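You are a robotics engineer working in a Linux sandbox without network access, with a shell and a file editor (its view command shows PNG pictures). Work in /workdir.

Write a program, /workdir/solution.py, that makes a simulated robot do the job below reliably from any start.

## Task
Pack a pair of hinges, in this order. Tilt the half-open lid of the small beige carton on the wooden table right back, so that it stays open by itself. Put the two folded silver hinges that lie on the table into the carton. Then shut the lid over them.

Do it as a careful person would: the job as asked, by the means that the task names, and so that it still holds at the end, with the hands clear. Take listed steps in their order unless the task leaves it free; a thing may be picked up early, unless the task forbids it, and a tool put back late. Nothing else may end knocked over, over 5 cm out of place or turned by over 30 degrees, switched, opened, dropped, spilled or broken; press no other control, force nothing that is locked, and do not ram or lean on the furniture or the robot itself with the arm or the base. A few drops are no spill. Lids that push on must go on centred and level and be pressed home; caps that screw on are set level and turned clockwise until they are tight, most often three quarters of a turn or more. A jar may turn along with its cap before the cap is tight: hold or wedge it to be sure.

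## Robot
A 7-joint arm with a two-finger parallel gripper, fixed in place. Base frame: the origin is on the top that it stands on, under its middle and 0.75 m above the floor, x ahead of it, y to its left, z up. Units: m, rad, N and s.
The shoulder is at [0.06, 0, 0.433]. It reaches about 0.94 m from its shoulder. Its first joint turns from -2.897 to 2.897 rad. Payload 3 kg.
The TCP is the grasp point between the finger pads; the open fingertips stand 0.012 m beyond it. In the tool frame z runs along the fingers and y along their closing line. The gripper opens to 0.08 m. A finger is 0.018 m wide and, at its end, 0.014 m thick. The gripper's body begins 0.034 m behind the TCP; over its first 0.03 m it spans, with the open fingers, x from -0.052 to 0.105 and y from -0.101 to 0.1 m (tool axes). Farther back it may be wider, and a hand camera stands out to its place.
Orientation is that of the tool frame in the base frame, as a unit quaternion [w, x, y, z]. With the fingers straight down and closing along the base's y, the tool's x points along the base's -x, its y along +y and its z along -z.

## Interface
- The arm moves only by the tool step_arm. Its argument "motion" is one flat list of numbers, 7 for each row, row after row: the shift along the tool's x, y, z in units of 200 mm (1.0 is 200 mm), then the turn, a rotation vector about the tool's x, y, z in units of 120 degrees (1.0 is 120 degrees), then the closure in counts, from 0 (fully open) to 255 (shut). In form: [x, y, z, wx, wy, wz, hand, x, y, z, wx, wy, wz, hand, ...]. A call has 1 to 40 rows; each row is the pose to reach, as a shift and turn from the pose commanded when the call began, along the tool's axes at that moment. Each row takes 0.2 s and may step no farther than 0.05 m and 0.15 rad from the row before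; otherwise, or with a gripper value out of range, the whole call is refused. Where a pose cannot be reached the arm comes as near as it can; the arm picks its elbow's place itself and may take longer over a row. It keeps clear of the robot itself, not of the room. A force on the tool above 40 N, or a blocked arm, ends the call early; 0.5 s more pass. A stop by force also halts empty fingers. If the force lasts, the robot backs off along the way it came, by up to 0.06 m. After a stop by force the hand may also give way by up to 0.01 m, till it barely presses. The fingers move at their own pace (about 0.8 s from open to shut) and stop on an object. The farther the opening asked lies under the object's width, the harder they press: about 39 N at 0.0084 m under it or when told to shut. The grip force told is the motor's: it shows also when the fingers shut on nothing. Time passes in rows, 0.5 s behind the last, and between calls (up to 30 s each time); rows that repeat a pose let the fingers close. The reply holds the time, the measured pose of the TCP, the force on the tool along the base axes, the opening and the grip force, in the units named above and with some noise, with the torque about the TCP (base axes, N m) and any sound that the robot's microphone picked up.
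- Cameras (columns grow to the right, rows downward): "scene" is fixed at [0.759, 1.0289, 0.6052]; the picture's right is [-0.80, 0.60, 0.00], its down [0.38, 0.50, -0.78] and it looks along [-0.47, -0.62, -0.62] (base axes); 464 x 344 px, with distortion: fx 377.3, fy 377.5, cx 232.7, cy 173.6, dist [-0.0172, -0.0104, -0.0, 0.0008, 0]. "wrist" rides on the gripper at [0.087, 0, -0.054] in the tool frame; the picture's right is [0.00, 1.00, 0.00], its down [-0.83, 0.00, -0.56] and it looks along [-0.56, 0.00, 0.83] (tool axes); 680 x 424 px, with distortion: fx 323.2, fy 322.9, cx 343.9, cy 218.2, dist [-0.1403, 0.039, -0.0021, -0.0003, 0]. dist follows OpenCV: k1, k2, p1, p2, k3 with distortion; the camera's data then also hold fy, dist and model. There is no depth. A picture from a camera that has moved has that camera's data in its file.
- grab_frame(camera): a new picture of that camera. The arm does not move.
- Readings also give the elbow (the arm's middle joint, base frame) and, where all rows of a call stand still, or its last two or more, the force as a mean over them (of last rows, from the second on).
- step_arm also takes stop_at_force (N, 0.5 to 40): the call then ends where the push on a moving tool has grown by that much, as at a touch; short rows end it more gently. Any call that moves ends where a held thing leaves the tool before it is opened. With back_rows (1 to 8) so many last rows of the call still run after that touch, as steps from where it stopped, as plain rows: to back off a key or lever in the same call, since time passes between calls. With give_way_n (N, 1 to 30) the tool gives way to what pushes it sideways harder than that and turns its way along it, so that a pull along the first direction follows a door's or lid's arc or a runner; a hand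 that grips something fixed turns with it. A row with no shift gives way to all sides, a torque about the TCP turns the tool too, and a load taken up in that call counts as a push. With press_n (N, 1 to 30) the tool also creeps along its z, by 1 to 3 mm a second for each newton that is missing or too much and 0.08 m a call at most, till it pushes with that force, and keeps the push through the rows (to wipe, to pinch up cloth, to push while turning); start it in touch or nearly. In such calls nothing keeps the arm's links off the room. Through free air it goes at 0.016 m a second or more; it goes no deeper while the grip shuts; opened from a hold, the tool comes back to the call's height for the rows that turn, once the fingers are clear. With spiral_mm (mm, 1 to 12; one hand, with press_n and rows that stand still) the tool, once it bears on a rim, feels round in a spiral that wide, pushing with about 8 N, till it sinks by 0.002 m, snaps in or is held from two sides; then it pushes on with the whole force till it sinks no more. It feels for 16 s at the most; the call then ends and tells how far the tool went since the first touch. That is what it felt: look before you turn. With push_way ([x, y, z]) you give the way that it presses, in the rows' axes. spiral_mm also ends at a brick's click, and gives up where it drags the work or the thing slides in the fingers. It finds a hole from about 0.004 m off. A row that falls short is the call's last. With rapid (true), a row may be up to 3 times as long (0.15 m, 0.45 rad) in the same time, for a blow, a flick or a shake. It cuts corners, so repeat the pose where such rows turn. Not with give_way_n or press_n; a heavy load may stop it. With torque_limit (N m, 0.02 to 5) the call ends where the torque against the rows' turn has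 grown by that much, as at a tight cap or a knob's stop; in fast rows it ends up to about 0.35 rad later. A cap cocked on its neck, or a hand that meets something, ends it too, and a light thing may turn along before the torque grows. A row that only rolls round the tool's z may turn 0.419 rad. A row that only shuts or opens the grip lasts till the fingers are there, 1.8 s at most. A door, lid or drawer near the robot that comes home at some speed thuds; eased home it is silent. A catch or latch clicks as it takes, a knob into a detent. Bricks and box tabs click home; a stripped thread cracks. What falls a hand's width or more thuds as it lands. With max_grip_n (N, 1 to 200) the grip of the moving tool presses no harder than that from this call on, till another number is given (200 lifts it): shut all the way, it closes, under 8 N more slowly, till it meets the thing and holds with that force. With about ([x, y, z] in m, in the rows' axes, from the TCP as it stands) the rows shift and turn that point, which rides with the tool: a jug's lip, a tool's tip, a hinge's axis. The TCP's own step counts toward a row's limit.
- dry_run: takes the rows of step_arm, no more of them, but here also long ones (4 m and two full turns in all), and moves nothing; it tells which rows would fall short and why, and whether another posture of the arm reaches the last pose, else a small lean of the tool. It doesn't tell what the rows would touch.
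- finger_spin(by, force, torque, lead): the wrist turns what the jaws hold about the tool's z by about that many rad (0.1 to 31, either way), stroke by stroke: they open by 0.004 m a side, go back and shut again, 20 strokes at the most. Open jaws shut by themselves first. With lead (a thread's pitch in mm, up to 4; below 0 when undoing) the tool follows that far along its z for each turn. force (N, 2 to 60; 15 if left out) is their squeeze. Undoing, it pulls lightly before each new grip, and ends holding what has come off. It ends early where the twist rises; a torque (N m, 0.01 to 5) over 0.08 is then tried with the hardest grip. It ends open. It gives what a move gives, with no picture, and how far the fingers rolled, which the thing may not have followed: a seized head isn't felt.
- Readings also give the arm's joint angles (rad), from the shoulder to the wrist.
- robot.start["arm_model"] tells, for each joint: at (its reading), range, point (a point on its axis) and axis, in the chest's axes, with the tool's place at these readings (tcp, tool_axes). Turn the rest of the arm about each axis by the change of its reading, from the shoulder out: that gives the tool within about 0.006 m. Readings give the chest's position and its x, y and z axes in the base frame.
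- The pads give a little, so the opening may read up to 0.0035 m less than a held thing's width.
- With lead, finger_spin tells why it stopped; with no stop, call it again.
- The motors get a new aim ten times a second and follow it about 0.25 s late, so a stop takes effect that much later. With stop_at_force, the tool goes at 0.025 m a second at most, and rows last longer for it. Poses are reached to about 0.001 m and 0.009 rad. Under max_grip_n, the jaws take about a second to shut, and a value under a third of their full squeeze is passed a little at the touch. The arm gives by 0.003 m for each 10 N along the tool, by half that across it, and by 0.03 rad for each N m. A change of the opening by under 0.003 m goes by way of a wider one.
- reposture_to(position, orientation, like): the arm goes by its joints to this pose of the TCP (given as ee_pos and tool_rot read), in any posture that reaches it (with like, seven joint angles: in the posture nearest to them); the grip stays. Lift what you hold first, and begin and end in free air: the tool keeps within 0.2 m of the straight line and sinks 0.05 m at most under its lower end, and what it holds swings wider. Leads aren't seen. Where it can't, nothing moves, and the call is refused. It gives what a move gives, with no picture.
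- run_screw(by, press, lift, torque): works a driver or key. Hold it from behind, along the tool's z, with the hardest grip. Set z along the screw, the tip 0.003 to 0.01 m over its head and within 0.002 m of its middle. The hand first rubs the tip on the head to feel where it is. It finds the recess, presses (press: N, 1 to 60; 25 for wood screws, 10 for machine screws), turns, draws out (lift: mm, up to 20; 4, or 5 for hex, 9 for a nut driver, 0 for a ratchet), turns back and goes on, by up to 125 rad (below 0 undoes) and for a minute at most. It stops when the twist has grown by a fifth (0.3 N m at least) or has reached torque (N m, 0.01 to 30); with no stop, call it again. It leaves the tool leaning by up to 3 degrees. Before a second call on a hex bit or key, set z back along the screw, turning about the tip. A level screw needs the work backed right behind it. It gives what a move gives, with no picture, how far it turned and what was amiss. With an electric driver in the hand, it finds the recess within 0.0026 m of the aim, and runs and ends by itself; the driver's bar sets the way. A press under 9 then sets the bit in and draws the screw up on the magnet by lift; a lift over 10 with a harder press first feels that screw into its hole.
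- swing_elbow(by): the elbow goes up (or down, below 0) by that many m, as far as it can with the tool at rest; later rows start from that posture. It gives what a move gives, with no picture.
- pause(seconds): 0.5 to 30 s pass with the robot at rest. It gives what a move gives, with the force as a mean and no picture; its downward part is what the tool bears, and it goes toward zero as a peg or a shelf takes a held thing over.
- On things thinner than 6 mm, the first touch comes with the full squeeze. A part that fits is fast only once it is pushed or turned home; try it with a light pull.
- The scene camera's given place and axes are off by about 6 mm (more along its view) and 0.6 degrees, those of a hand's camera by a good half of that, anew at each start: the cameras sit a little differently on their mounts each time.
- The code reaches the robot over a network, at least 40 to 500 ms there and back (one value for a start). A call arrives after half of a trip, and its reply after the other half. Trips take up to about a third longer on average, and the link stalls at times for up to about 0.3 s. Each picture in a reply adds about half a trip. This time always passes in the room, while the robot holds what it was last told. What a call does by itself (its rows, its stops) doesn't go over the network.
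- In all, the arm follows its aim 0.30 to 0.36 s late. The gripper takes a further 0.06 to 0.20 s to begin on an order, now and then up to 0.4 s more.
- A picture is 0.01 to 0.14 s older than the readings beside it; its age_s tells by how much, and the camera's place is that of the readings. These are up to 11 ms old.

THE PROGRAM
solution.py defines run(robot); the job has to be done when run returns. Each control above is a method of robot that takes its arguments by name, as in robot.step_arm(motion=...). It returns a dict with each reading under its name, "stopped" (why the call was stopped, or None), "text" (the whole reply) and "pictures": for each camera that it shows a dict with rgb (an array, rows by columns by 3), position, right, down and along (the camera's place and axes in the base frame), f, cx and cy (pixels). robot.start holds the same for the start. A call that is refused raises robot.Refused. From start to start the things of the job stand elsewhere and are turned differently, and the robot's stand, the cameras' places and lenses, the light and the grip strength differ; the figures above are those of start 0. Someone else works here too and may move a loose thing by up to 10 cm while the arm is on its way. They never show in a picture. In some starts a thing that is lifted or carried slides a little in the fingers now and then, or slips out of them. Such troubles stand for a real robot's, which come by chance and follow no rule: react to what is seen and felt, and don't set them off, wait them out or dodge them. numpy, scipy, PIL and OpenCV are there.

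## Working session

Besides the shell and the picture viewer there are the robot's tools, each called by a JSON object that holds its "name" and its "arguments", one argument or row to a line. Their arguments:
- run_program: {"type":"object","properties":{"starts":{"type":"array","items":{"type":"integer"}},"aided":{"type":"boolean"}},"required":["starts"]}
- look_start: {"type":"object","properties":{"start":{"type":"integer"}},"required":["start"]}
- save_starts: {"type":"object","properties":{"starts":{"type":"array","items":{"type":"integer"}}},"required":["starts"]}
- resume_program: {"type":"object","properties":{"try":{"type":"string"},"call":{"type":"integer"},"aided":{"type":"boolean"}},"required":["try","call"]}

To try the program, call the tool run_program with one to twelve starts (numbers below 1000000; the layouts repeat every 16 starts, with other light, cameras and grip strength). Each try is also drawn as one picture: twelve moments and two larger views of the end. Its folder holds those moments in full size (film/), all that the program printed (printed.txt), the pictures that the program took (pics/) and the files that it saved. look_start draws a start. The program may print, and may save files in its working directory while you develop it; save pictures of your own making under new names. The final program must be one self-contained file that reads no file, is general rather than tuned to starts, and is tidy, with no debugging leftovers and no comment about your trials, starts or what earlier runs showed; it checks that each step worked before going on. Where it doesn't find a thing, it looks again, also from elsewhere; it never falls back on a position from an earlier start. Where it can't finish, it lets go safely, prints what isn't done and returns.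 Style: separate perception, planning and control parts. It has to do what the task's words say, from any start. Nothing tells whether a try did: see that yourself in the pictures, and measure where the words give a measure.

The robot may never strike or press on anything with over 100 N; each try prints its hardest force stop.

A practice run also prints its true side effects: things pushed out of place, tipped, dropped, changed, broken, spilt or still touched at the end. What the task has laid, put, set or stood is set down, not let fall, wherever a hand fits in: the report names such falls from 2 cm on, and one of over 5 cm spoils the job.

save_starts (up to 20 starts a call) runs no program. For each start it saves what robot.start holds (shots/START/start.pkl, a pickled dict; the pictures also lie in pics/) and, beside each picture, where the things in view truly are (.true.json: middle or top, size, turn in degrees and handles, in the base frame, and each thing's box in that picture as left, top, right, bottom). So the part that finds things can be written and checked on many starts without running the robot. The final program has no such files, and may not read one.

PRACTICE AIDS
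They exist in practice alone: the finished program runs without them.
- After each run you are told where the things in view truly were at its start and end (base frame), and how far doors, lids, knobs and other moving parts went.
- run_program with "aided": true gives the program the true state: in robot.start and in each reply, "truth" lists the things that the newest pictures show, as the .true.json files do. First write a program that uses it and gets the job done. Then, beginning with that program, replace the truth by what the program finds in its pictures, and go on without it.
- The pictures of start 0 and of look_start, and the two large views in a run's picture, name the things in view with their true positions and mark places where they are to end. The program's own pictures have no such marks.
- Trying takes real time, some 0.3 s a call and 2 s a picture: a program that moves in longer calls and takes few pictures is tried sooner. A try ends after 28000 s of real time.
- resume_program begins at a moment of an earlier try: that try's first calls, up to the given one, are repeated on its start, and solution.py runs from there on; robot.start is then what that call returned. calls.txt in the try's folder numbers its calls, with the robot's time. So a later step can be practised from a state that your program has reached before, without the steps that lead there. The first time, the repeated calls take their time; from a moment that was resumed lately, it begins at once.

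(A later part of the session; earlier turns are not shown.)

{"name": "run_program", "arguments": {
  "starts": [0,3,4,7,8,11,13,14,15],
  "aided": true
}}

```text
start 0: the program ran to its end; ended at 230 s after 98 calls; force stops 0; side effects: none; picture: runs/019_start0/film.png
truly, at the start (base frame, m): carton lid middle [0.431, 0.347, 0.045], turned to 65.0 degrees (shut 0.0, open 150.0); butt hinge middle [0.605, 0.628, 0.003], turned -40.0 degrees; hinge carton top [0.424, 0.354, 0.001], turned -135.0 degrees; butt hinge middle [0.376, 0.435, 0.003], turned -101.0 degrees; hinge leaf middle [0.377, 0.437, 0.005], turned to 180.0 degrees (shut 180.0, open 0.0)
truly, at the end (base frame, m): carton lid middle [0.421, 0.358, 0.027], turned to -0.0 degrees (shut 0.0, open 150.0); hinge carton top [0.423, 0.357, 0.001], turned -135.0 degrees; hinge carton middle [0.423, 0.357, 0.014], turned -135.0 degrees; twin electrodes middle [0.561, 0.005, 0.135], slid to -0.0 (shut 0.0, open 0.031); welding shuttle middle [0.507, 0.002, 0.028], slid to 0.0 (shut 0.0, open 0.105)
truly, parts that move: carton lid turns from 0 (shut) to 150 (open) degrees: 65 at the start, -0 to 150 on the way, -0 at the end; hinge leaf turns from 180 (shut) to 0 (open) degrees: 180 at the start, 180 to 180 on the way, 180 at the end; hinge leaf turns from 180 (shut) to 0 (open) degrees: 180 at the start, 180 to 180 on the way, 180 at the end; hinge leaf turns from 180 (shut) to 0 (open) degrees: 180 at the start, 179.7 to 180 on the way, 179.7 at the end; twin electrodes slides from 0 (shut) to 31 (open) mm: -0 at the start, -0 to -0 on the way, -0 at the end; welding shuttle slides from 0 (shut) to 105 (open) mm: 0 at the start, 0 to 0 on the way, 0 at the end;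 hinge leaf turns from 180 (shut) to 0 (open) degrees: 179.9 at the start, 179.5 to 179.9 on the way, 179.5 at the end; hinge leaf turns from 180 (shut) to 0 (open) degrees: 179.5 at the start, 179.5 to 179.5 on the way, 179.5 at the end
Both hinges are in the carton and its lid is shut.

start 3: the program ran to its end; ended at 257 s after 98 calls; force stops 0; side effects: none; picture: runs/019_start3/film.png
truly, at the start (base frame, m): carton lid middle [0.431, 0.347, 0.045], turned to 65.0 degrees (shut 0.0, open 150.0); butt hinge middle [0.609, 0.51, 0.003], turned -57.0 degrees; hinge carton top [0.424, 0.354, 0.001], turned -135.0 degrees; butt hinge middle [0.353, 0.452, 0.003], turned 149.0 degrees; hinge leaf middle [0.354, 0.451, 0.005], turned to 180.0 degrees (shut 180.0, open 0.0); hinge carton middle [0.424, 0.354, 0.014], turned -135.0 degrees; hinge leaf middle [0.608, 0.511, 0.005], turned to 180.0 degrees (shut 180.0, open 0.0)
truly, at the end (base frame, m): carton lid middle [0.421, 0.358, 0.027], turned to -0.0 degrees (shut 0.0, open 150.0); hinge carton top [0.423, 0.356, 0.001], turned -135.0 degrees; hinge carton middle [0.423, 0.356, 0.014], turned -135.0 degrees; welding shuttle middle [0.507, 0.002, 0.028], slid to 0.0 (shut 0.0, open 0.105)
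truly, parts that move: carton lid turns from 0 (shut) to 150 (open) degrees: 65 at the start, -0 to 150 on the way, -0 at the end; hinge leaf turns from 180 (shut) to 0 (open) degrees: 180 at the start, 180 to 180 on the way, 180 at the end; hinge leaf turns from 180 (shut) to 0 (open) degrees: 180 at the start, 180 to 180 on the way, 180 at the end; twin electrodes slides from 0 (shut) to 31 (open) mm: -0 at the start, -0 to -0 on the way, -0 at the end; welding shuttle slides from 0 (shut) to 105 (open) mm: 0 at the start, 0 to 0 on the way, 0 at the end; hinge leaf turns from 180 (shut) to 0 (open) degrees: 179 at the start, 179 to 179 on the way, 179 at the end; hinge leaf turns from 180 (shut) to 0 (open) degrees: 179 at the start, 179 to 179 on the way, 179 at the end; hinge leaf turns from 180 (shut) to 0 (open) degrees: 178.6 at the start, 178.6 to 178.6 on the way, 178.6 at the end
Both hinges are in the carton and its lid is shut.

start 4: the program ran to its end; ended at 220 s after 93 calls; force stops 0; side effects: none; picture: runs/019_start4/film.png
truly, at the start (base frame, m): carton lid middle [0.431, 0.347, 0.045], turned to 65.0 degrees (shut 0.0, open 150.0); butt hinge middle [0.506, 0.396, 0.003], turned -115.0 degrees; hinge carton top [0.424, 0.354, 0.001], turned -135.0 degrees; butt hinge middle [0.28, 0.111, 0.003], turned 45.0 degrees; twin electrodes middle [0.561, 0.005, 0.135], slid to -0.0 (shut 0.0, open 0.031); welding shuttle middle [0.507, 0.002, 0.028], slid to 0.0 (shut 0.0, open 0.105); bench welder main switch middle [0.479, -0.149, 0.106], turned to 0.0 degrees (shut 0.0, open 90.0); bench welder heat dial middle [0.43, -0.197, 0.106], turned to 0.0 degrees (shut -50.0, open 50.0); bench welder weld button middle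 [0.474, -0.247, 0.211], slid to -0.0 (shut 0.0, open 0.005); hinge leaf middle [0.279, 0.11, 0.005], turned to 180.0 degrees (shut 180.0, open 0.0); steel flap blank middle [0.318, -0.141, 0.001], turned -114.0 degrees; hinge carton middle [0.424, 0.354, 0.014], turned -135.0 degrees; hinge leaf middle [0.507, 0.397, 0.005], turned to 180.0 degrees (shut 180.0, open 0.0)
truly, at the end (base frame, m): carton lid middle [0.42, 0.357, 0.027], turned to -0.0 degrees (shut 0.0, open 150.0); hinge carton top [0.421, 0.355, 0.001], turned -135.0 degrees; hinge carton middle [0.421, 0.355, 0.014], turned -135.0 degrees; twin electrodes middle [0.561, 0.005, 0.135], slid to -0.0 (shut 0.0, open 0.031); welding shuttle middle [0.507, 0.002, 0.028], slid to 0.0 (shut 0.0, open 0.105)
truly, parts that move: carton lid turns from 0 (shut) to 150 (open) degrees: 65 at the start, -0 to 150 on the way, -0 at the end; twin electrodes slides from 0 (shut) to 31 (open) mm: -0 at the start, -0 to -0 on the way, -0 at the end; welding shuttle slides from 0 (shut) to 105 (open) mm: 0 at the start, 0 to 0 on the way, 0 at the end; bench welder main switch turns from 0 (shut) to 90 (open) degrees: 0 at the start, 0 to 0 on the way, 0 at the end; bench welder heat dial turns from -50 (shut) to 50 (open) degrees: 0 at the start, 0 to 0 on the way, 0 at the end; bench welder weld button slides from 0 (shut) to 5 (open) mm: -0 at the start, -0 to -0 on the way, -0 at the end; hinge leaf turns from 180 (shut) to 0 (open) degrees: 180 at the start, 180 to 180 on the way, 180 at the end; hinge leaf turns from 180 (shut) to 0 (open) degrees: 180 at the start, 180 to 180 on the way, 180 at the end
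Both hinges are in the carton and its lid is shut.

start 7: the program ran to its end; ended at 205 s after 93 calls; force stops 0; side effects: none; picture: runs/019_start7/film.png
truly, at the start (base frame, m): carton lid middle [0.431, 0.347, 0.045], turned to 65.0 degrees (shut 0.0, open 150.0); butt hinge middle [0.364, 0.392, 0.003], turned 32.0 degrees; hinge carton top [0.424, 0.354, 0.001], turned -135.0 degrees; butt hinge middle [0.191, 0.277, 0.003], turned 35.0 degrees; hinge leaf middle [0.363, 0.391, 0.005], turned to 180.0 degrees (shut 180.0, open 0.0); hinge leaf middle [0.19, 0.276, 0.005], turned to 180.0 degrees (shut 180.0, open 0.0); hinge carton middle [0.424, 0.354, 0.014], turned -135.0 degrees
truly, at the end (base frame, m): carton lid middle [0.42, 0.36, 0.027], turned to -0.0 degrees (shut 0.0, open 150.0); hinge carton top [0.421, 0.359, 0.001], turned -135.0 degrees; hinge carton middle [0.421, 0.359, 0.014], turned -135.0 degrees; twin electrodes middle [0.561, 0.005, 0.135], slid to -0.0 (shut 0.0, open 0.031); welding shuttle middle [0.507, 0.002, 0.028], slid to 0.0 (shut 0.0, open 0.105)
truly, parts that move: carton lid turns from 0 (shut) to 150 (open) degrees: 65 at the start, -0 to 150 on the way, -0 at the end; hinge leaf turns from 180 (shut) to 0 (open) degrees: 180 at the start, 180 to 180 on the way, 180 at the end; hinge leaf turns from 180 (shut) to 0 (open) degrees: 180 at the start, 180 to 180 on the way, 180 at the end; twin electrodes slides from 0 (shut) to 31 (open) mm: -0 at the start, -0 to -0 on the way, -0 at the end; welding shuttle slides from 0 (shut) to 105 (open) mm: 0 at the start, 0 to 0 on the way, 0 at the end; hinge leaf turns from 180 (shut) to 0 (open) degrees: 180 at the start, 180 to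 180 on the way, 180 at the end; hinge leaf turns from 180 (shut) to 0 (open) degrees: 180 at the start, 180 to 180 on the way, 180 at the end; hinge leaf turns from 180 (shut) to 0 (open) degrees: 180 at the start, 180 to 180 on the way, 180 at the end
Both hinges are in the carton and its lid is shut.

start 8: the program ran to its end; ended at 457 s after 195 calls; force stops 0; side effects: none; picture: runs/019_start8/film.png
truly, at the start (base frame, m): carton lid middle [0.466, 0.383, 0.045], turned to 65.0 degrees (shut 0.0, open 150.0); butt hinge middle [0.588, 0.647, 0.003], turned 132.0 degrees; hinge carton top [0.46, 0.389, 0.001], turned -135.0 degrees; butt hinge middle [0.293, 0.221, 0.003], turned 99.0 degrees; hinge leaf middle [0.293, 0.219, 0.005], turned to 180.0 degrees (shut 180.0, open 0.0); hinge carton middle [0.46, 0.389, 0.014], turned -135.0 degrees
truly, at the end (base frame, m): carton lid middle [0.482, 0.369, 0.037], turned to 150.0 degrees (shut 0.0, open 150.0); butt hinge middle [0.588, 0.647, 0.003], turned 132.0 degrees; hinge carton top [0.458, 0.393, 0.001], turned -135.0 degrees; butt hinge middle [0.293, 0.221, 0.003], turned 99.0 degrees; hinge leaf middle [0.293, 0.219, 0.005], turned to 180.0 degrees (shut 180.0, open 0.0); hinge carton middle [0.458, 0.393, 0.014], turned -135.0 degrees; welding shuttle middle [0.543, 0.037, 0.028], slid to 0.0 (shut 0.0, open 0.105); twin electrodes middle [0.596, 0.04, 0.135], slid to -0.0 (shut 0.0, open 0.031); steel flap blank middle [0.354, -0.106, 0.001], turned -114.0 degrees; bench welder main switch middle [0.514, -0.114, 0.106], turned to 0.0 degrees (shut 0.0, open 90.0); steel flap blank middle [0.26, -0.153, 0.001], turned -148.0 degrees; bench welder heat dial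 middle [0.466, -0.162, 0.106], turned to 0.0 degrees (shut -50.0, open 50.0)
truly, parts that move: carton lid turns from 0 (shut) to 150 (open) degrees: 65 at the start, 64.8 to 150 on the way, 150 at the end; hinge leaf turns from 180 (shut) to 0 (open) degrees: 180 at the start, 180 to 180 on the way, 180 at the end; hinge leaf turns from 180 (shut) to 0 (open) degrees: 180 at the start, 180 to 180 on the way, 180 at the end; hinge leaf turns from 180 (shut) to 0 (open) degrees: 180 at the start, 180 to 180 on the way, 180 at the end; twin electrodes slides from 0 (shut) to 31 (open) mm: -0 at the start, -0 to -0 on the way, -0 at the end; welding shuttle slides from 0 (shut) to 105 (open) mm: 0 at the start, 0 to 0 on the way, 0 at the end; bench welder main switch turns from 0 (shut) to 90 (open) degrees: 0 at the start, 0 to 0 on the way, 0 at the end; bench welder heat dial turns from -50 (shut) to 50 (open) degrees: 0 at the start, 0 to 0 on the way, 0 at the end
Trying again: the arm fell short
Trying again: the arm fell short
Trying again: the arm fell short
Trying again: the arm fell short
Trying again: the arm fell short
Trying again: the arm fell short
Trying again: the arm fell short
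Trying again: the arm fell short
Trying again: the arm fell short
Trying again: the arm fell short
Trying again: the arm fell short
Trying again: the arm fell short
Trying again: the arm fell short
Trying again: the arm fell short
Trying again: the arm fell short
Trying again: the arm fell short
Stopped: a hinge could not be put into the carton.
Not done: put both hinges in, shut the lid.

start 11: the program ran to its end; ended at 246 s after 118 calls; force stops 0; side effects: none; picture: runs/019_start11/film.png
truly, at the start (base frame, m): carton lid middle [0.431, 0.347, 0.045], turned to 65.0 degrees (shut 0.0, open 150.0); butt hinge middle [0.657, 0.472, 0.003], turned -47.0 degrees; hinge carton top [0.424, 0.354, 0.001], turned -135.0 degrees; butt hinge middle [0.371, 0.418, 0.003], turned 177.0 degrees; hinge carton middle [0.424, 0.354, 0.014], turned -135.0 degrees; hinge leaf middle [0.373, 0.417, 0.005], turned to 180.0 degrees (shut 180.0, open 0.0); twin electrodes middle [0.561, 0.005, 0.135], slid to -0.0 (shut 0.0, open 0.031); hinge leaf middle [0.656, 0.473, 0.005], turned to 180.0 degrees (shut 180.0, open 0.0); welding shuttle middle [0.507, 0.002, 0.028], slid to 0.0 (shut 0.0, open 0.105)
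truly, at the end (base frame, m): carton lid middle [0.416, 0.361, 0.027], turned to -0.0 degrees (shut 0.0, open 150.0); hinge carton top [0.417, 0.359, 0.001], turned -136.0 degrees; butt hinge middle [0.334, 0.394, 0.008], turned -85.0 degrees; hinge carton middle [0.417, 0.359, 0.014], turned -136.0 degrees; hinge leaf middle [0.335, 0.382, 0.008], turned to 108.5 degrees (shut 180.0, open 0.0); twin electrodes middle [0.561, 0.005, 0.135], slid to -0.0 (shut 0.0, open 0.031); welding shuttle middle [0.507, 0.002, 0.028], slid to 0.0 (shut 0.0, open 0.105)
truly, parts that move: carton lid turns from 0 (shut) to 150 (open) degrees: 65 at the start, -0 to 150 on the way, -0 at the end; hinge leaf turns from 180 (shut) to 0 (open) degrees: 180 at the start, 180 to 180 on the way, 180 at the end; twin electrodes slides from 0 (shut) to 31 (open) mm: -0 at the start, -0 to -0 on the way, -0 at the end; hinge leaf turns from 180 (shut) to 0 (open) degrees: 180 at the start, 180 to 180 on the way, 180 at the end; welding shuttle slides from 0 (shut) to 105 (open) mm: 0 at the start, 0 to 0 on the way, 0 at the end; hinge leaf turns from 180 (shut) to 0 (open) degrees: 178.4 at the start, 176.9 to 178.4 on the way, 176.9 at the end; hinge leaf turns from 180 (shut) to 0 (open) degrees: 180 at the start, 180 to 180 on the way, 180 at the end; hinge leaf turns from 180 (shut) to 0 (open) degrees: 180 at the start, 108.5 to 180 on the way, 108.5 at the end
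Trying again: stopped in row 4: the held thing left the tool; the commanded pose is now the measured one
Trying again: stopped in row 9: the held thing left the tool; the commanded pose is now the measured one
Both hinges are in the carton and its lid is shut.

start 13: the program ran to its end; ended at 238 s after 112 calls; force stops 0; side effects: none; picture: runs/019_start13/film.png
truly, at the start (base frame, m): carton lid middle [0.431, 0.347, 0.045], turned to 65.0 degrees (shut 0.0, open 150.0); butt hinge middle [0.602, 0.493, 0.003], turned -2.0 degrees; hinge carton top [0.424, 0.354, 0.001], turned -135.0 degrees; butt hinge middle [0.375, 0.407, 0.003], turned 109.0 degrees; twin electrodes middle [0.561, 0.005, 0.135], slid to -0.0 (shut 0.0, open 0.031); bench welder weld button middle [0.474, -0.247, 0.211], slid to -0.0 (shut 0.0, open 0.005); bench welder main switch middle [0.479, -0.149, 0.106], turned to 0.0 degrees (shut 0.0, open 90.0); welding shuttle middle [0.507, 0.002, 0.028], slid to 0.0 (shut 0.0, open 0.105); bench welder heat dial middle [0.43, -0.197, 0.106], turned to 0.0 degrees (shut -50.0, open 50.0); bench welder counter reset button middle [0.384, -0.247, 0.107], slid to -0.0 (shut 0.0, open 0.003); steel flap blank middle [0.318, -0.141, 0.001], turned -114.0 degrees
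truly, at the end (base frame, m): carton lid middle [0.417, 0.363, 0.027], turned to -0.0 degrees (shut 0.0, open 150.0); hinge carton top [0.419, 0.361, 0.001], turned -134.0 degrees; hinge carton middle [0.419, 0.361, 0.014], turned -134.0 degrees; twin electrodes middle [0.561, 0.005, 0.135], slid to -0.0 (shut 0.0, open 0.031); welding shuttle middle [0.507, 0.002, 0.028], slid to 0.0 (shut 0.0, open 0.105)
truly, parts that move: carton lid turns from 0 (shut) to 150 (open) degrees: 65 at the start, -0 to 150 on the way, -0 at the end; twin electrodes slides from 0 (shut) to 31 (open) mm: -0 at the start, -0 to -0 on the way, -0 at the end; bench welder weld button slides from 0 (shut) to 5 (open) mm: -0 at the start, -0 to -0 on the way, -0 at the end; bench welder main switch turns from 0 (shut) to 90 (open) degrees: 0 at the start, 0 to 0 on the way, 0 at the end; welding shuttle slides from 0 (shut) to 105 (open) mm: 0 at the start, 0 to 0 on the way, 0 at the end; bench welder heat dial turns from -50 (shut) to 50 (open) degrees: 0 at the start, 0 to 0 on the way, 0 at the end; bench welder counter reset button slides from 0 (shut) to 3 (open) mm: -0 at the start, -0 to -0 on the way, -0 at the end; hinge leaf turns from 180 (shut) to 0 (open) degrees: 180 at the start, 180 to 180 on the way, 180 at the end
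Both hinges are in the carton and its lid is shut.

start 14: the program ran to its end; ended at 290 s after 131 calls; force stops 0; side effects: none; picture: runs/019_start14/film.png
truly, at the start (base frame, m): carton lid middle [0.395, 0.312, 0.045], turned to 65.0 degrees (shut 0.0, open 150.0); butt hinge middle [0.474, 0.501, 0.003], turned 9.0 degrees; hinge carton top [0.389, 0.318, 0.001], turned -135.0 degrees; butt hinge middle [0.335, 0.179, 0.003], turned -145.0 degrees; twin electrodes middle [0.525, -0.03, 0.135], slid to -0.0 (shut 0.0, open 0.031); bench welder main switch middle [0.443, -0.184, 0.106], turned to 0.0 degrees (shut 0.0, open 90.0); welding shuttle middle [0.472, -0.033, 0.028], slid to 0.0 (shut 0.0, open 0.105); bench welder heat dial middle [0.395, -0.232, 0.106], turned to 0.0 degrees (shut -50.0, open 50.0); hinge leaf middle [0.336, 0.18, 0.005], turned to 180.0 degrees (shut 180.0, open 0.0); steel flap blank middle [0.283, -0.177, 0.001], turned -114.0 degrees; hinge carton middle [0.389, 0.318, 0.014], turned -135.0 degrees
truly, at the end (base frame, m): carton lid middle [0.382, 0.325, 0.027], turned to -0.0 degrees (shut 0.0, open 150.0); hinge carton top [0.384, 0.324, 0.001], turned -134.0 degrees; hinge carton middle [0.384, 0.324, 0.014], turned -134.0 degrees; twin electrodes middle [0.525, -0.03, 0.135], slid to -0.0 (shut 0.0, open 0.031); welding shuttle middle [0.472, -0.033, 0.028], slid to 0.0 (shut 0.0, open 0.105)
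truly, parts that move: carton lid turns from 0 (shut) to 150 (open) degrees: 65 at the start, -0 to 150 on the way, -0 at the end; twin electrodes slides from 0 (shut) to 31 (open) mm: -0 at the start, -0 to -0 on the way, -0 at the end; bench welder main switch turns from 0 (shut) to 90 (open) degrees: 0 at the start, 0 to 0 on the way, 0 at the end; welding shuttle slides from 0 (shut) to 105 (open) mm: 0 at the start, 0 to 0 on the way, 0 at the end; bench welder heat dial turns from -50 (shut) to 50 (open) degrees: 0 at the start, 0 to 0 on the way, 0 at the end; hinge leaf turns from 180 (shut) to 0 (open) degrees: 180 at the start, 180 to 180 on the way, 180 at the end; hinge leaf turns from 180 (shut) to 0 (open) degrees: 180 at the start, 180 to 180 on the way, 180 at the end; hinge leaf turns from 180 (shut) to 0 (open) degrees: 180 at the start, 178.7 to 180 on the way, 178.7 at the end
Trying again: stopped in row 4: the held thing left the tool; the commanded pose is now the measured one
Both hinges are in the carton and its lid is shut.

start 15: the program ran to its end; ended at 635 s after 312 calls; force stops 0; side effects: none; picture: runs/019_start15/film.png
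truly, at the start (base frame, m): carton lid middle [0.55, -0.059, 0.045], turned to 65.0 degrees (shut 0.0, open 150.0); butt hinge middle [0.809, 0.026, 0.003], turned 161.0 degrees; hinge carton top [0.55, -0.05, 0.001], turned 180.0 degrees; butt hinge middle [0.272, -0.017, 0.003], turned 76.0 degrees; hinge carton middle [0.55, -0.05, 0.014], turned 180.0 degrees; hinge leaf middle [0.272, -0.019, 0.005], turned to 180.0 degrees (shut 180.0, open 0.0); hinge leaf middle [0.81, 0.025, 0.005], turned to 180.0 degrees (shut 180.0, open 0.0)
truly, at the end (base frame, m): carton lid middle [0.55, -0.039, 0.027], turned to -0.0 degrees (shut 0.0, open 150.0); hinge carton top [0.55, -0.041, 0.001], turned -179.0 degrees; hinge carton middle [0.55, -0.041, 0.014], turned -179.0 degrees; twin electrodes middle [0.4, -0.393, 0.135], slid to -0.0 (shut 0.0, open 0.031); welding shuttle middle [0.36, -0.357, 0.028], slid to 0.0 (shut 0.0, open 0.105)
truly, parts that move: carton lid turns from 0 (shut) to 150 (open) degrees: 65 at the start, -0 to 150 on the way, -0 at the end; hinge leaf turns from 180 (shut) to 0 (open) degrees: 180 at the start, 180 to 180 on the way, 180 at the end; hinge leaf turns from 180 (shut) to 0 (open) degrees: 180 at the start, 180 to 180 on the way, 180 at the end; twin electrodes slides from 0 (shut) to 31 (open) mm: -0 at the start, -0 to -0 on the way, -0 at the end; welding shuttle slides from 0 (shut) to 105 (open) mm: 0 at the start, 0 to 0 on the way, 0 at the end; hinge leaf turns from 180 (shut) to 0 (open) degrees: 180 at the start, 180 to 180 on the way, 180 at the end; bench welder main switch turns from 0 (shut) to 90 (open) degrees: 0 at the start, 0 to 0 on the way, 0 at the end; bench welder heat dial turns from -50 (shut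) to 50 (open) degrees: 0 at the start, 0 to 0 on the way, 0 at the end
Trying again: stopped in row 4: the held thing left the tool; the commanded pose is now the measured one
Trying again: the hinge could not be brought into the carton
Trying again: the arm fell short
Trying again: the arm fell short
Trying again: the arm fell short
Both hinges are in the carton and its lid is shut.
```

```bash
cd /workdir; wc -l src/*.py; ls; ls runs 2>/dev/null | tail -20; cat src/0_head.py src/1_perception.py
```

```text
  227 src/0_head.py
  349 src/1_perception.py
  294 src/2_plan.py
  111 src/3_ctl.py
  386 src/4_job.py
 1367 total
dev
pics
runs
shots
solution.py
src
start0
014_start12
014_start6
015_start12
015_start13
016_start12
016_start2
017_start2
018_start12
018_start5
018_start6
018_start9
019_start0
019_start11
019_start13
019_start14
019_start15
019_start3
019_start4
019_start7
019_start8
"""Pack two folded hinges: open the carton's lid, lay the hinges in, shut the lid.

The file has five parts: shapes, perception, planning, control and the job itself.
Lengths are in metres and angles in radians, in the robot's base frame; the table is z = 0.
"""
from contextlib import suppress
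from copy import copy
from dataclasses import astuple, dataclass, replace
from itertools import combinations, islice, product

import cv2
import numpy as np
from scipy.optimize import least_squares, minimize
from scipy.spatial.transform import Rotation

rad = np.radians
UP = np.array([0.0, 0.0, 1.0])
SHOULDER = np.array([0.06, 0.0, 0.433])


class Trouble(Exception):
    """A step that cannot be finished."""


# ======================================================================================
# Shapes
# ======================================================================================

HINGE_HALF = np.array([0.0375, 0.0104, 0.0026])
LEAF_LENGTH, KNUCKLE = 0.0194, 0.0026
CARTON_HALF_LENGTH, CARTON_HALF_WIDTH, CARTON_HEIGHT, CARD = 0.0475, 0.017, 0.027, 0.0015
LID_LENGTH, LID_STOP = 0.035, rad(150)
FLAP_RADIUS, FLAP_DEPTH, FLAP_HALF_LENGTH = 0.0322, 0.0082, 0.0427

FINGER_TIP, FINGER_HALF_WIDTH, FINGER_THICKNESS, MAX_OPENING = 0.012, 0.009, 0.014, 0.08
CAMERA_PLACE, CAMERA_SLANT = np.array([0.087, 0.0, -0.054]), rad(34.3)


def level(angle):
    """The level unit vector that points at this angle."""
    return np.array([np.cos(angle), np.sin(angle), 0.0])


def bearing(vector):
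    return float(np.arctan2(vector[1], vector[0]))


def turn(rotation_vector):
    return cv2.Rodrigues(np.asarray(rotation_vector, float))[0]


def turn_between(first, second):
    """The rotation vector from one set of axes to another, along the first."""
    return Rotation.from_matrix(first.T @ second).as_rotvec()


def gap(first, second):
    """The distance between two places, seen from above."""
    return float(np.hypot(first[0] - second[0], first[1] - second[1]))


@dataclass(frozen=True)
class Pose:
    """A place and three axes (the columns of a rotation matrix)."""
    place: np.ndarray
    axes: np.ndarray

    def outer(self, points):
        return self.place + np.asarray(points) @ self.axes.T

    def inner(self, points):
        return (np.asarray(points) - self.place) @ self.axes

    def shifted(self, shift):
        return Pose(self.place + shift, self.axes)

    def backed(self, distance):
        return self.shifted(-distance * self.axes[:, 2])

    def carrying(self, pose):
        return Pose(self.outer(pose.place), self.axes @ pose.axes)

    def holding(self, pose):
        return Pose(self.inner(pose.place), self.axes.T @ pose.axes)


CORNERS = np.array([[x, y, z] for x in (-1, 1) for y in (-1, 1) for z in (-1, 1)], float)
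EDGES = np.array([(i, i | bit) for i in range(8) for bit in (1, 2, 4) if not i & bit])


@dataclass(frozen=True)
class Box:
    pose: Pose
    half: np.ndarray

    @staticmethod
    def spanning(frame, low, high):
        low, high = np.array(low, float), np.array(high, float)
        return Box(Pose(frame.outer((low + high) / 2), frame.axes), np.abs(high - low) / 2)

    def grown(self, margin):
        return Box(self.pose, np.maximum(self.half + margin, 0))

    def corners(self):
        return self.pose.outer(CORNERS * self.half)

    def outline(self, spacing=0.003):
        """Points along all twelve edges."""
        return np.vstack([np.linspace(a, b, 2 + int(np.linalg.norm(b - a) / spacing))
                          for a, b in self.corners()[EDGES]])

    def distance(self, points):
        """Signed distances of points from the box."""
        beyond = np.abs(self.pose.inner(points)) - self.half
        return np.linalg.norm(np.maximum(beyond, 0), axis=-1) + np.minimum(beyond.max(-1), 0)


BASE = Pose(np.zeros(3), np.eye(3))
STAND = Box.spanning(BASE, [-0.25, -0.125, 0.06], [0.15, 0.212, 0.105])


def level_pose(x, y, z, yaw):
    return Pose(np.array([x, y, z]), turn(UP * yaw))


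def hinge_box(pose):
    """A folded hinge: its x runs along the knuckle, its z through the leaves."""
    return Box(pose, HINGE_HALF)


def finger_boxes(tool, opening):
    steps = [(FINGER_TIP, -0.007, FINGER_THICKNESS), (-0.007, -0.02, 0.022), (-0.02, -0.034, 0.028)]
    return [Box.spanning(tool, [-FINGER_HALF_WIDTH, side * opening / 2, front],
                         [FINGER_HALF_WIDTH, side * (opening / 2 + thickness), back])
            for front, back, thickness in steps for side in (-1, 1)]


def finger_shades(tool, opening):
    """Boxes that cover all that the hand's camera sees of the fingers and their links."""
    links = [Box.spanning(tool, [-0.012, side * (opening / 2 + inner), front], [0.013, side * (opening / 2 + outer), back])
             for inner, outer, front, back in ((0.002, 0.03, -0.008, -0.02), (0.005, 0.05, -0.018, -0.04))
             for side in (-1, 1)]
    return [box.grown(0.0012) for box in finger_boxes(tool, opening)] + links


def palm_boxes(tool):
    return [Box.spanning(tool, [-0.052, -0.045, -0.2], [0.045, 0.045, -0.034]),
            Box.spanning(tool, [-0.033, -0.103, -0.1], [0.033, 0.103, -0.034]),
            Box.spanning(tool, [0.03, -0.028, -0.11], [0.112, 0.028, -0.034])]


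@dataclass(frozen=True)
class Hinge:
    """A hinge at rest, with its x along the knuckle. Its leaves gape by an angle, and it lies on
    one of them or stands on both like a roof."""
    x: float
    y: float
    yaw: float
    gape: float = 0.0
    roof: bool = False

    @property
    def place(self):
        return np.array([self.x, self.y, 0.0])

    @property
    def frame(self):
        return level_pose(self.x, self.y, KNUCKLE, self.yaw)

    @property
    def folded(self):
        return self.gape < rad(14) and not self.roof

    def _leaves(self, knuckle):
        first, (a, b, _) = (-(np.pi + self.gape) / 2 if self.roof else 0.0), HINGE_HALF
        return [Box.spanning(Pose(knuckle.place, knuckle.axes @ turn([angle, 0, 0])),
                             [-a, LEAF_LENGTH - 2 * b, 0], [a, LEAF_LENGTH, side * KNUCKLE])
                for angle, side in ((first, -1), (first + self.gape, 1))]

    def knuckle_frame(self):
        corners = np.vstack([leaf.corners() for leaf in self._leaves(BASE)])
        low, high = corners.min(0), corners.max(0)
        return self.frame.carrying(Pose(np.array([0, -(low[1] + high[1]) / 2, -low[2] - KNUCKLE]), BASE.axes))

    def boxes(self):
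        return self._leaves(self.knuckle_frame()) if self.gape or self.roof else [hinge_box(self.frame)]


@dataclass(frozen=True)
class Carton:
    """The carton: its x runs along the lid's fold and its y from the fold to the front."""
    x: float
    y: float
    yaw: float
    lid: float

    @property
    def frame(self):
        return level_pose(self.x, self.y, 0.0, self.yaw)

    @property
    def place(self):
        return np.array([self.x, self.y, 0.0])

    def shifted(self, shift):
        return replace(self, x=self.x + shift[0], y=self.y + shift[1])

    def lid_frame(self, angle=None):
        """At the fold: y runs out along the lid and z through its printed face."""
        fold = np.array([0.0, -CARTON_HALF_WIDTH, CARTON_HEIGHT])
        return self.frame.carrying(Pose(fold, turn([self.lid if angle is None else angle, 0, 0])))

    def body_box(self):
        a, b = CARTON_HALF_LENGTH, CARTON_HALF_WIDTH
        return Box.spanning(self.frame, [-a, -b, 0], [a, b, CARTON_HEIGHT])

    def mouth(self):
        a, b = CARTON_HALF_LENGTH - CARD, CARTON_HALF_WIDTH - CARD
        return Box.spanning(self.frame, [-a, -b, CARTON_HEIGHT], [a, b, CARTON_HEIGHT])

    def lid_boxes(self):
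        lid, a, f = self.lid_frame(), CARTON_HALF_LENGTH, FLAP_HALF_LENGTH
        return [Box.spanning(lid, [-a, 0, -CARD / 2], [a, LID_LENGTH, CARD / 2]),
                Box.spanning(lid, [-f, FLAP_RADIUS - CARD / 2, -FLAP_DEPTH], [f, FLAP_RADIUS + CARD / 2, 0])]

    def boxes(self):
        return [self.body_box()] + self.lid_boxes()


# ======================================================================================
# Perception
# ======================================================================================

@dataclass(frozen=True)
class Tint:
    """A mix of log red, green and blue that doesn't change with the light's strength, and by how
    much the thing stands out from the wooden table in it."""
    mix: tuple
    contrast: float


STEEL = Tint((-1.0, 0.0, 1.0), 0.2)
BEIGE = Tint((-0.56, 1.0, -0.44), 0.044)
PEN_WIDTH = 0.6
MOUNT_SPREAD = np.array([0.003, 0.003, 0.003, 0.006, 0.006, 0.006, 0.006])


class View:
    """A picture without its lens distortion, and the place that it was taken from."""

    def __init__(self, picture):
        rgb, pad = np.asarray(picture["rgb"], np.float32), 40
        self.given_focal = np.array([picture["f"], picture.get("fy", picture["f"])], float)
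        self.middle = np.array([picture["cx"], picture["cy"]], float) + pad
        lens = np.array([[self.given_focal[0], 0, picture["cx"]], [0, self.given_focal[1], picture["cy"]], [0, 0, 1]])
        padded = lens + np.array([[0, 0, pad], [0, 0, pad], [0, 0, 0]])
        maps = cv2.initUndistortRectifyMap(lens, np.array(picture.get("dist", np.zeros(5)), float), None, padded,
                                           (rgb.shape[1] + 2 * pad, rgb.shape[0] + 2 * pad), cv2.CV_32FC1)
        self.colour = cv2.remap(np.log(cv2.GaussianBlur(rgb, (0, 0), 0.8) + 8), *maps, cv2.INTER_LINEAR,
                                borderMode=cv2.BORDER_REPLICATE)
        self.seen = cv2.remap(np.ones(rgb.shape[:2], np.float32), *maps, cv2.INTER_LINEAR) > 0.99
        axes = np.column_stack([picture["right"], picture["down"], picture["along"]])
        self.given = Pose(np.array(picture["position"], float), Rotation.from_matrix(axes).as_matrix())
        self.correct(np.zeros(7))

    def correct(self, mount):
        """Allow for how the camera sits: a shift, a turn and a change of its focal length."""
        self.eye = self.given.carrying(Pose(mount[:3], turn(mount[3:6])))
        self.focal = self.given_focal * (1 + mount[6])

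    def project(self, points):
        local = self.eye.inner(points)
        return self.middle + self.focal * local[..., :2] / np.maximum(local[..., 2:], 0.005)

    def on_table(self, pixels):
        rays = np.column_stack([(pixels - self.middle) / self.focal, np.ones(len(pixels))]) @ self.eye.axes.T
        return self.eye.place - rays * self.eye.place[2] / rays[:, 2:]

    def silhouette(self, boxes, window=None):
        """How much of each pixel of the window the boxes cover."""
        rows, columns = window or (slice(0, self.seen.shape[0]), slice(0, self.seen.shape[1]))
        mask = np.zeros((rows.stop - rows.start, columns.stop - columns.start), np.uint8)
        for box in boxes:
            pixels = self.project(box.corners()) - (columns.start, rows.start)
            cv2.fillConvexPoly(mask, cv2.convexHull(np.round(pixels * 16).astype(np.int32)), 255, cv2.LINE_AA, 4)
        return mask.astype(np.float32) / 255

    def without(self, boxes):
        """This view with what the boxes cover taken as not seen."""
        view = copy(self)
        view.seen = self.seen & (self.silhouette(boxes) == 0)
        return view

    def tint(self, tint):
        return self.colour @ np.array(tint.mix, np.float32)

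    def contours(self):
        shade = self.colour.mean(-1)
        slope = np.hypot(cv2.Sobel(shade, cv2.CV_32F, 1, 0), cv2.Sobel(shade, cv2.CV_32F, 0, 1))
        return cv2.GaussianBlur(np.minimum(slope, 0.5), (0, 0), 1.5)

    def sample(self, image, points):
        """The image's values at a grid of points."""
        return cv2.remap(image, self.project(points).astype(np.float32), None, cv2.INTER_LINEAR)

    def from_above(self, image, centre, reach, pitch):
        """The image laid out on the table's plane, which of it was seen, and where each pixel lies."""
        line = np.arange(-reach, reach, pitch)
        places = np.stack([*np.meshgrid(centre[0] + line, centre[1] + line), np.zeros((len(line),) * 2)], -1)
        return self.sample(image, places), self.sample(self.seen.astype(np.float32), places) > 0.99, places


def grain_matches(first, second, search, half=20):
    """Pairs of places at which two plans of the table show the same patch of grain."""
    (a, seen_a, places), (b, seen_b, _) = first, second
    border, pitch, pairs = half + search, places[0, 1, 0] - places[0, 0, 0], []
    for row, column in product(range(border, len(a) - border, 24), repeat=2):
        patch = np.s_[row - half:row + half + 1, column - half:column + half + 1]
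        if seen_a[patch].all() and seen_b[patch].all():
            around = b[row - border:row + border + 1, column - border:column + border + 1]
            likeness = cv2.matchTemplate(around, a[patch], cv2.TM_CCOEFF_NORMED)
            _, best, _, (x, y) = cv2.minMaxLoc(likeness)
            if best > 0.7 and 0 < min(x, y) and max(x, y) < 2 * search:
                low, high = likeness[[y, y - 1], [x - 1, x]], likeness[[y, y + 1], [x + 1, x]]
                shift = np.array([x, y]) - search + (low - high) / (2 * (low + high - 2 * best) - 1e-9)
                pairs.append((places[row, column], places[row, column] + pitch * np.append(shift, 0)))
    return np.array(pairs).reshape(-1, 2, 3)


def mount_error(views, centre):
    """How the hand's camera really sits: so that the table's grain lies alike in all views."""
    def plan(view):
        shade, seen, places = view.from_above(view.colour.mean(-1), centre, 0.2, 0.0007)
        grain = cv2.GaussianBlur(shade, (0, 0), 1.0) - cv2.GaussianBlur(shade, (0, 0), 6)
        return np.clip(grain, -0.08, 0.08), seen, places

    def misfits(mount, matches):
        for view in views:
            view.correct(mount)
        apart = [(a.on_table(in_a) - b.on_table(in_b))[:, :2].ravel() for a, b, in_a, in_b in matches]
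        return np.concatenate([1000 * part for part in apart] + [0.2 * mount / MOUNT_SPREAD])

    mount = np.zeros(7)
    for search, scatter in ((20, 1.0), (5, 0.3)):
        misfits(mount, [])
        matches = []
        for (a, plan_a), (b, plan_b) in combinations([(view, plan(view)) for view in views], 2):
            pairs = grain_matches(plan_a, plan_b, search)
            matches.append((a, b, a.project(pairs[:, 0]), b.project(pairs[:, 1])))
        mount = least_squares(misfits, mount, args=(matches,), loss="cauchy", f_scale=scatter, x_scale=0.003).x
    return mount if np.all(np.abs(mount) < 4 * MOUNT_SPREAD) else np.zeros(7)


class Patch:
    """The part of a view round a thing, with each pixel's evidence for it from -1 to 1."""

    def __init__(self, view, tint, boxes, margin):
        grown = [box.grown(margin) for box in boxes]
        pixels = view.project(np.vstack([box.corners() for box in grown]))
        size = np.array(view.seen.shape[::-1])
        low = np.clip(pixels.min(0), 0, size - 1).astype(int)
        high = np.clip(pixels.max(0), low + 1, size).astype(int)
        self.view, self.window = view, np.s_[low[1]:high[1], low[0]:high[0]]
        self.seen = view.seen[self.window]
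        values = view.tint(tint)[self.window]
        around = self.seen & (view.silhouette([box.grown(0.003) for box in boxes], self.window) == 0)
        self.table = np.median(values[around]) if around.any() else values.max()
        self.evidence = np.clip(4 * (values - self.table) / tint.contrast - 2, -1, 1).astype(np.float32) * self.seen
        self.pitch = view.eye.inner(boxes[0].pose.place)[2] / view.focal[0]

    def ignoring(self, other):
        """Leave out the pixels that speak for another thing."""
        self.seen = self.seen & (cv2.blur(other.evidence, (3, 3)) < 0.5)
        self.evidence *= self.seen
        return self

    def score(self, boxes):
        """The area that speaks for the boxes, less the area that speaks against them."""
        drawn = [box.grown(-PEN_WIDTH * self.pitch) for box in boxes]
        return float(np.vdot(self.view.silhouette(drawn, self.window), self.evidence)) * self.pitch ** 2

    def agreement(self, boxes, holes=()):
        """From 0 to 1: how well the thing fills the boxes' outline, but for the holes, and stops at it."""
        inside = self.view.silhouette(boxes, self.window) > 0.5
        near = self.view.silhouette([box.grown(0.005) for box in boxes], self.window) > 0.5
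        counted = self.seen & (self.view.silhouette(holes, self.window) < 0.5)
        found = counted & (self.evidence > 0)
        if (inside & self.seen).sum() < 0.3 * self.view.silhouette(boxes).sum() or (inside & counted).sum() < 20:
            return 0.0
        return (inside & found).sum() / ((inside & counted) | (near & found)).sum()


def descend(cost, start, size, tries):
    simplex = np.vstack([start, start + size * np.eye(len(start))])
    return minimize(cost, start, method="Nelder-Mead",
                    options=dict(initial_simplex=simplex, xatol=0.02, fatol=np.inf, maxfev=tries))


def best_fit(patches, shape, starts, steps):
    """The numbers for which shape(numbers) gives the boxes that fit the patches best, and their score."""
    def cost(scaled):
        boxes = shape(scaled * steps)
        return -sum(patch.score(boxes) for patch in patches)

    steps = np.array(steps)
    best = min((descend(cost, np.array(start) / steps, 1.0, 120) for start in starts), key=lambda fit: fit.fun)
    best = descend(cost, descend(cost, best.x, -0.5, 200).x, 0.2, 200)
    return best.x * steps, -best.fun


def blobs(view, tint, lengths, widths):
    """(x, y, yaw) of the oblong spots of this tint, as if they lay on the table; the boldest first."""
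    pitch = 0.002
    centre = view.on_table(view.middle[None])[0]
    values, seen, places = view.from_above(view.tint(tint), centre, min(0.8, 1.4 * view.eye.place[2]), pitch)
    if not seen.any():
        return []
    values = cv2.GaussianBlur(np.where(seen, values, np.median(values[seen])), (0, 0), 1.2)
    disc = cv2.getStructuringElement(cv2.MORPH_ELLIPSE, (int(widths[1] / pitch) | 1,) * 2)
    ground = cv2.morphologyEx(cv2.GaussianBlur(values, (0, 0), 2.5), cv2.MORPH_OPEN, disc)
    bold = (values - ground) / tint.contrast
    spots = []
    for threshold in (0.55, 0.8):
        mask = cv2.morphologyEx((bold > threshold).astype(np.uint8), cv2.MORPH_OPEN, np.ones((4, 4), np.uint8))
        for contour in cv2.findContours(mask, cv2.RETR_EXTERNAL, cv2.CHAIN_APPROX_SIMPLE)[0]:
            middle, sides, angle = cv2.minAreaRect(contour)
            width, length = pitch * (np.sort(sides) + 1)
            filled = cv2.contourArea(contour) / max(1.0, sides[0] * sides[1])
            place = places[0, 0, :2] + pitch * np.array(middle)
            if (lengths[0] < length < lengths[1] and widths[0] < width < widths[1] and filled > 0.6
                    and gap(place, SHOULDER) < 1.05 and all(gap(place, spot[1:]) > 0.015 for spot in spots)):
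                spots.append((-filled, *place, rad(angle + (90 if sides[0] < sides[1] else 0))))
    return [spot[1:] for spot in sorted(spots)]


def fit_carton(views, guesses, lid_known=False):
    """The carton near one of the guesses that fits the views best, and its worst agreement."""
    def carton(numbers):
        return Carton(*numbers[:3], guesses[0].lid if lid_known else np.clip(numbers[3], 0, LID_STOP + rad(4)))

    count = 3 if lid_known else 4
    around = guesses[0].boxes()
    patches = [Patch(view, BEIGE, around, 0.035).ignoring(Patch(view, STEEL, around, 0.035)) for view in views]
    numbers, _ = best_fit(patches, lambda numbers: carton(numbers).boxes(),
                          [astuple(guess)[:count] for guess in guesses], [0.004, 0.004, 0.06, 0.15][:count])
    best = carton(numbers)
    holes = [] if rad(20) < best.lid < rad(100) else [best.mouth()]
    return best, min(patch.agreement(best.boxes(), holes) for patch in patches)


def carton_guesses(x, y, yaw, lids=(rad(65), rad(10), rad(140))):
    """Either side of a spot may be the front, and of an open carton the spot may be the lid alone."""
    return [Carton(x, y, yaw + flip, lid).shifted(shift * level(yaw + flip + np.pi / 2))
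            for lid in lids for shift in ((0.015, 0.032) if lid > np.pi / 2 else (0.0,)) for flip in (0, np.pi)]


def carton_spots(view):
    return blobs(view, BEIGE, (0.075, 0.15), (0.024, 0.095))


def hinge_spots(view):
    return blobs(view, STEEL, (0.055, 0.105), (0.012, 0.055))


def fit_hinge(views, guess, may_gape=False):
    """The hinge near the guess that fits the views best, and its worst agreement."""
    patches = [Patch(view, STEEL, guess.boxes(), 0.022) for view in views]
    start, steps = [guess.x, guess.y, guess.yaw], [0.003, 0.003, 0.06]
    start, score = best_fit(patches, lambda numbers: Hinge(*numbers).boxes(), [start], steps)
    fits = [(1.02 * score, Hinge(*start))]
    for roof, flips in ((False, (0, np.pi)), (True, (0,))) if may_gape else ():
        def hinge(numbers):
            return Hinge(*numbers[:3], np.clip(numbers[3], 0, np.pi), roof)

        starts = [[*start[:2], start[2] + flip, gape] for flip in flips for gape in rad([35, 90, 150])]
        numbers, score = best_fit(patches, lambda numbers: hinge(numbers).boxes(), starts, steps + [0.3])
        fits.append((score, hinge(numbers)))
    best = max(fits, key=lambda fit: fit[0])[1]
    return best, min(patch.agreement(best.boxes()) for patch in patches)


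def carton_in(views, last, lid_known):
    """The carton where it last was or else anywhere in the views, or None."""
    lids = [last.lid] if lid_known else [last.lid, *rad([5, 65, 110, 145])]
    best, agreement = fit_carton(views, [replace(last, lid=lid) for lid in lids], lid_known)
    if agreement < 0.85:
        for spot in carton_spots(views[-1])[:3]:
            if gap(spot, last.place) < 0.2:
                other, other_agreement = fit_carton(views, carton_guesses(*spot, lids), lid_known)
                if other_agreement > agreement + 0.03:
                    best, agreement = other, other_agreement
    return best if agreement > 0.62 else None


def hinges_in(view, fall=None, least=0.8):
    """The hinges in a view, the likeliest first. Near the place of a fall they needn't look folded."""
    fits = sorted((fit_hinge([view], Hinge(*spot)) for spot in hinge_spots(view)[:10]), key=lambda fit: -fit[1])
    return [hinge for hinge, agreement in fits
            if agreement > (0.62 if fall is not None and gap(hinge.place, fall) < 0.2 else least)]


def hinges_on_table(views, fall):
    """The hinges that two views from different sides show in the same places. What lies lower or
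    higher than the table seems to shift between them."""
    first, second = (hinges_in(view, fall, 0.82) for view in views)
    return [hinge for hinge in second if any(gap(hinge.place, other.place) < 0.014 for other in first)]


def carton_on_table(views):
    """The carton that two views from different sides show in the same place, or None."""
    first, second = (carton_spots(view) for view in views)
    spots = [spot for spot in second if any(gap(spot, other) < 0.05 for other in first)]
    carton, agreement = max((fit_carton(views, carton_guesses(*spot)) for spot in spots[:3]),
                            key=lambda fit: fit[1], default=(None, 0.0))
    return carton if agreement > 0.66 else None


def pattern_of(values):
    """A grid of values as a unit vector, with less weight on lines that run all along its rows."""
    values = values - values.mean(1, keepdims=True) / 2 - values.mean() / 2
    return values / (np.linalg.norm(values) + 1e-9)


class Markings:
    """The holes, joints and rim of a hinge in the fingers, by which it is followed while it is carried."""

    def __init__(self, view, tool, held):
        self.held = held
        self.heel = held.outer([FINGER_HALF_WIDTH - HINGE_HALF[0], 0, 0])
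        along, across = np.meshgrid(np.arange(-0.016, 0.0385, 0.0006), np.arange(-0.0115, 0.0116, 0.0006))
        self.points = np.stack([along, across, np.full_like(along, -KNUCKLE)], -1)
        self.pattern = self._read(view.contours(), view, tool, np.zeros(5))

    def _slid(self, numbers):
        rotation = turn([0, *numbers[3:]])
        return Pose(self.heel + numbers[:3] + rotation @ (self.held.place - self.heel), rotation @ self.held.axes)

    def _read(self, contours, view, tool, numbers):
        return pattern_of(view.sample(contours, tool.carrying(self._slid(numbers)).outer(self.points)))

    def follow(self, view, tool):
        """Where the hinge now sits in the tool's frame, slid along the pads or tipped about its heel,
        and how alike it looks, from 0 to 1."""
        contours, steps = view.contours(), np.array([0.002, 0.0007, 0.002, 0.05, 0.015])

        def cost(scaled):
            likeness = np.vdot(self._read(contours, view, tool, scaled * steps), self.pattern)
            return 0.004 * np.linalg.norm(scaled) - likeness

        grid = [np.array([x, 0, z, pitch, 0.0]) for x in range(-6, 7) for z in (-2, 0, 2) for pitch in range(-16, 5)]
        best = min((descend(cost, start, 0.7, 300) for start in sorted(grid, key=cost)[:6]), key=lambda fit: fit.fun)
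        return self._slid(best.x * steps), -best.fun


def steel_on(view, carton):
    """How many square metres of steel show through the carton's mouth, and how many on the rest of it."""
    patch = Patch(view, STEEL, carton.boxes(), 0.02)
    mouth = view.silhouette([carton.mouth().grown(0.0005)], patch.window) > 0.5
    rest = (view.silhouette(carton.boxes(), patch.window) > 0.5) & ~mouth
    steel = cv2.morphologyEx((patch.evidence > 0).astype(np.uint8), cv2.MORPH_OPEN, np.ones((3, 3), np.uint8)) > 0
    return (steel & mouth).sum() * patch.pitch ** 2, (steel & rest).sum() * patch.pitch ** 2


def bare_table(view, hinge):
    """A test of whether a box lies over bare table, as the view shows it round the hinge."""
    bare = view.seen.copy()
    for tint in (STEEL, BEIGE):
        table = Patch(view, tint, hinge.boxes(), 0.02).table
        bare &= np.abs(cv2.GaussianBlur(view.tint(tint), (0, 0), 2) - table) < 0.55 * tint.contrast
    bare |= view.silhouette([box.grown(0.004) for box in hinge.boxes()]) > 0

    def is_bare(box):
        corners = view.project(box.corners())
        return (corners > 0).all() and (corners < bare.shape[::-1]).all() and bare[view.silhouette([box]) > 0].mean() > 0.97

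    return is_bare
```

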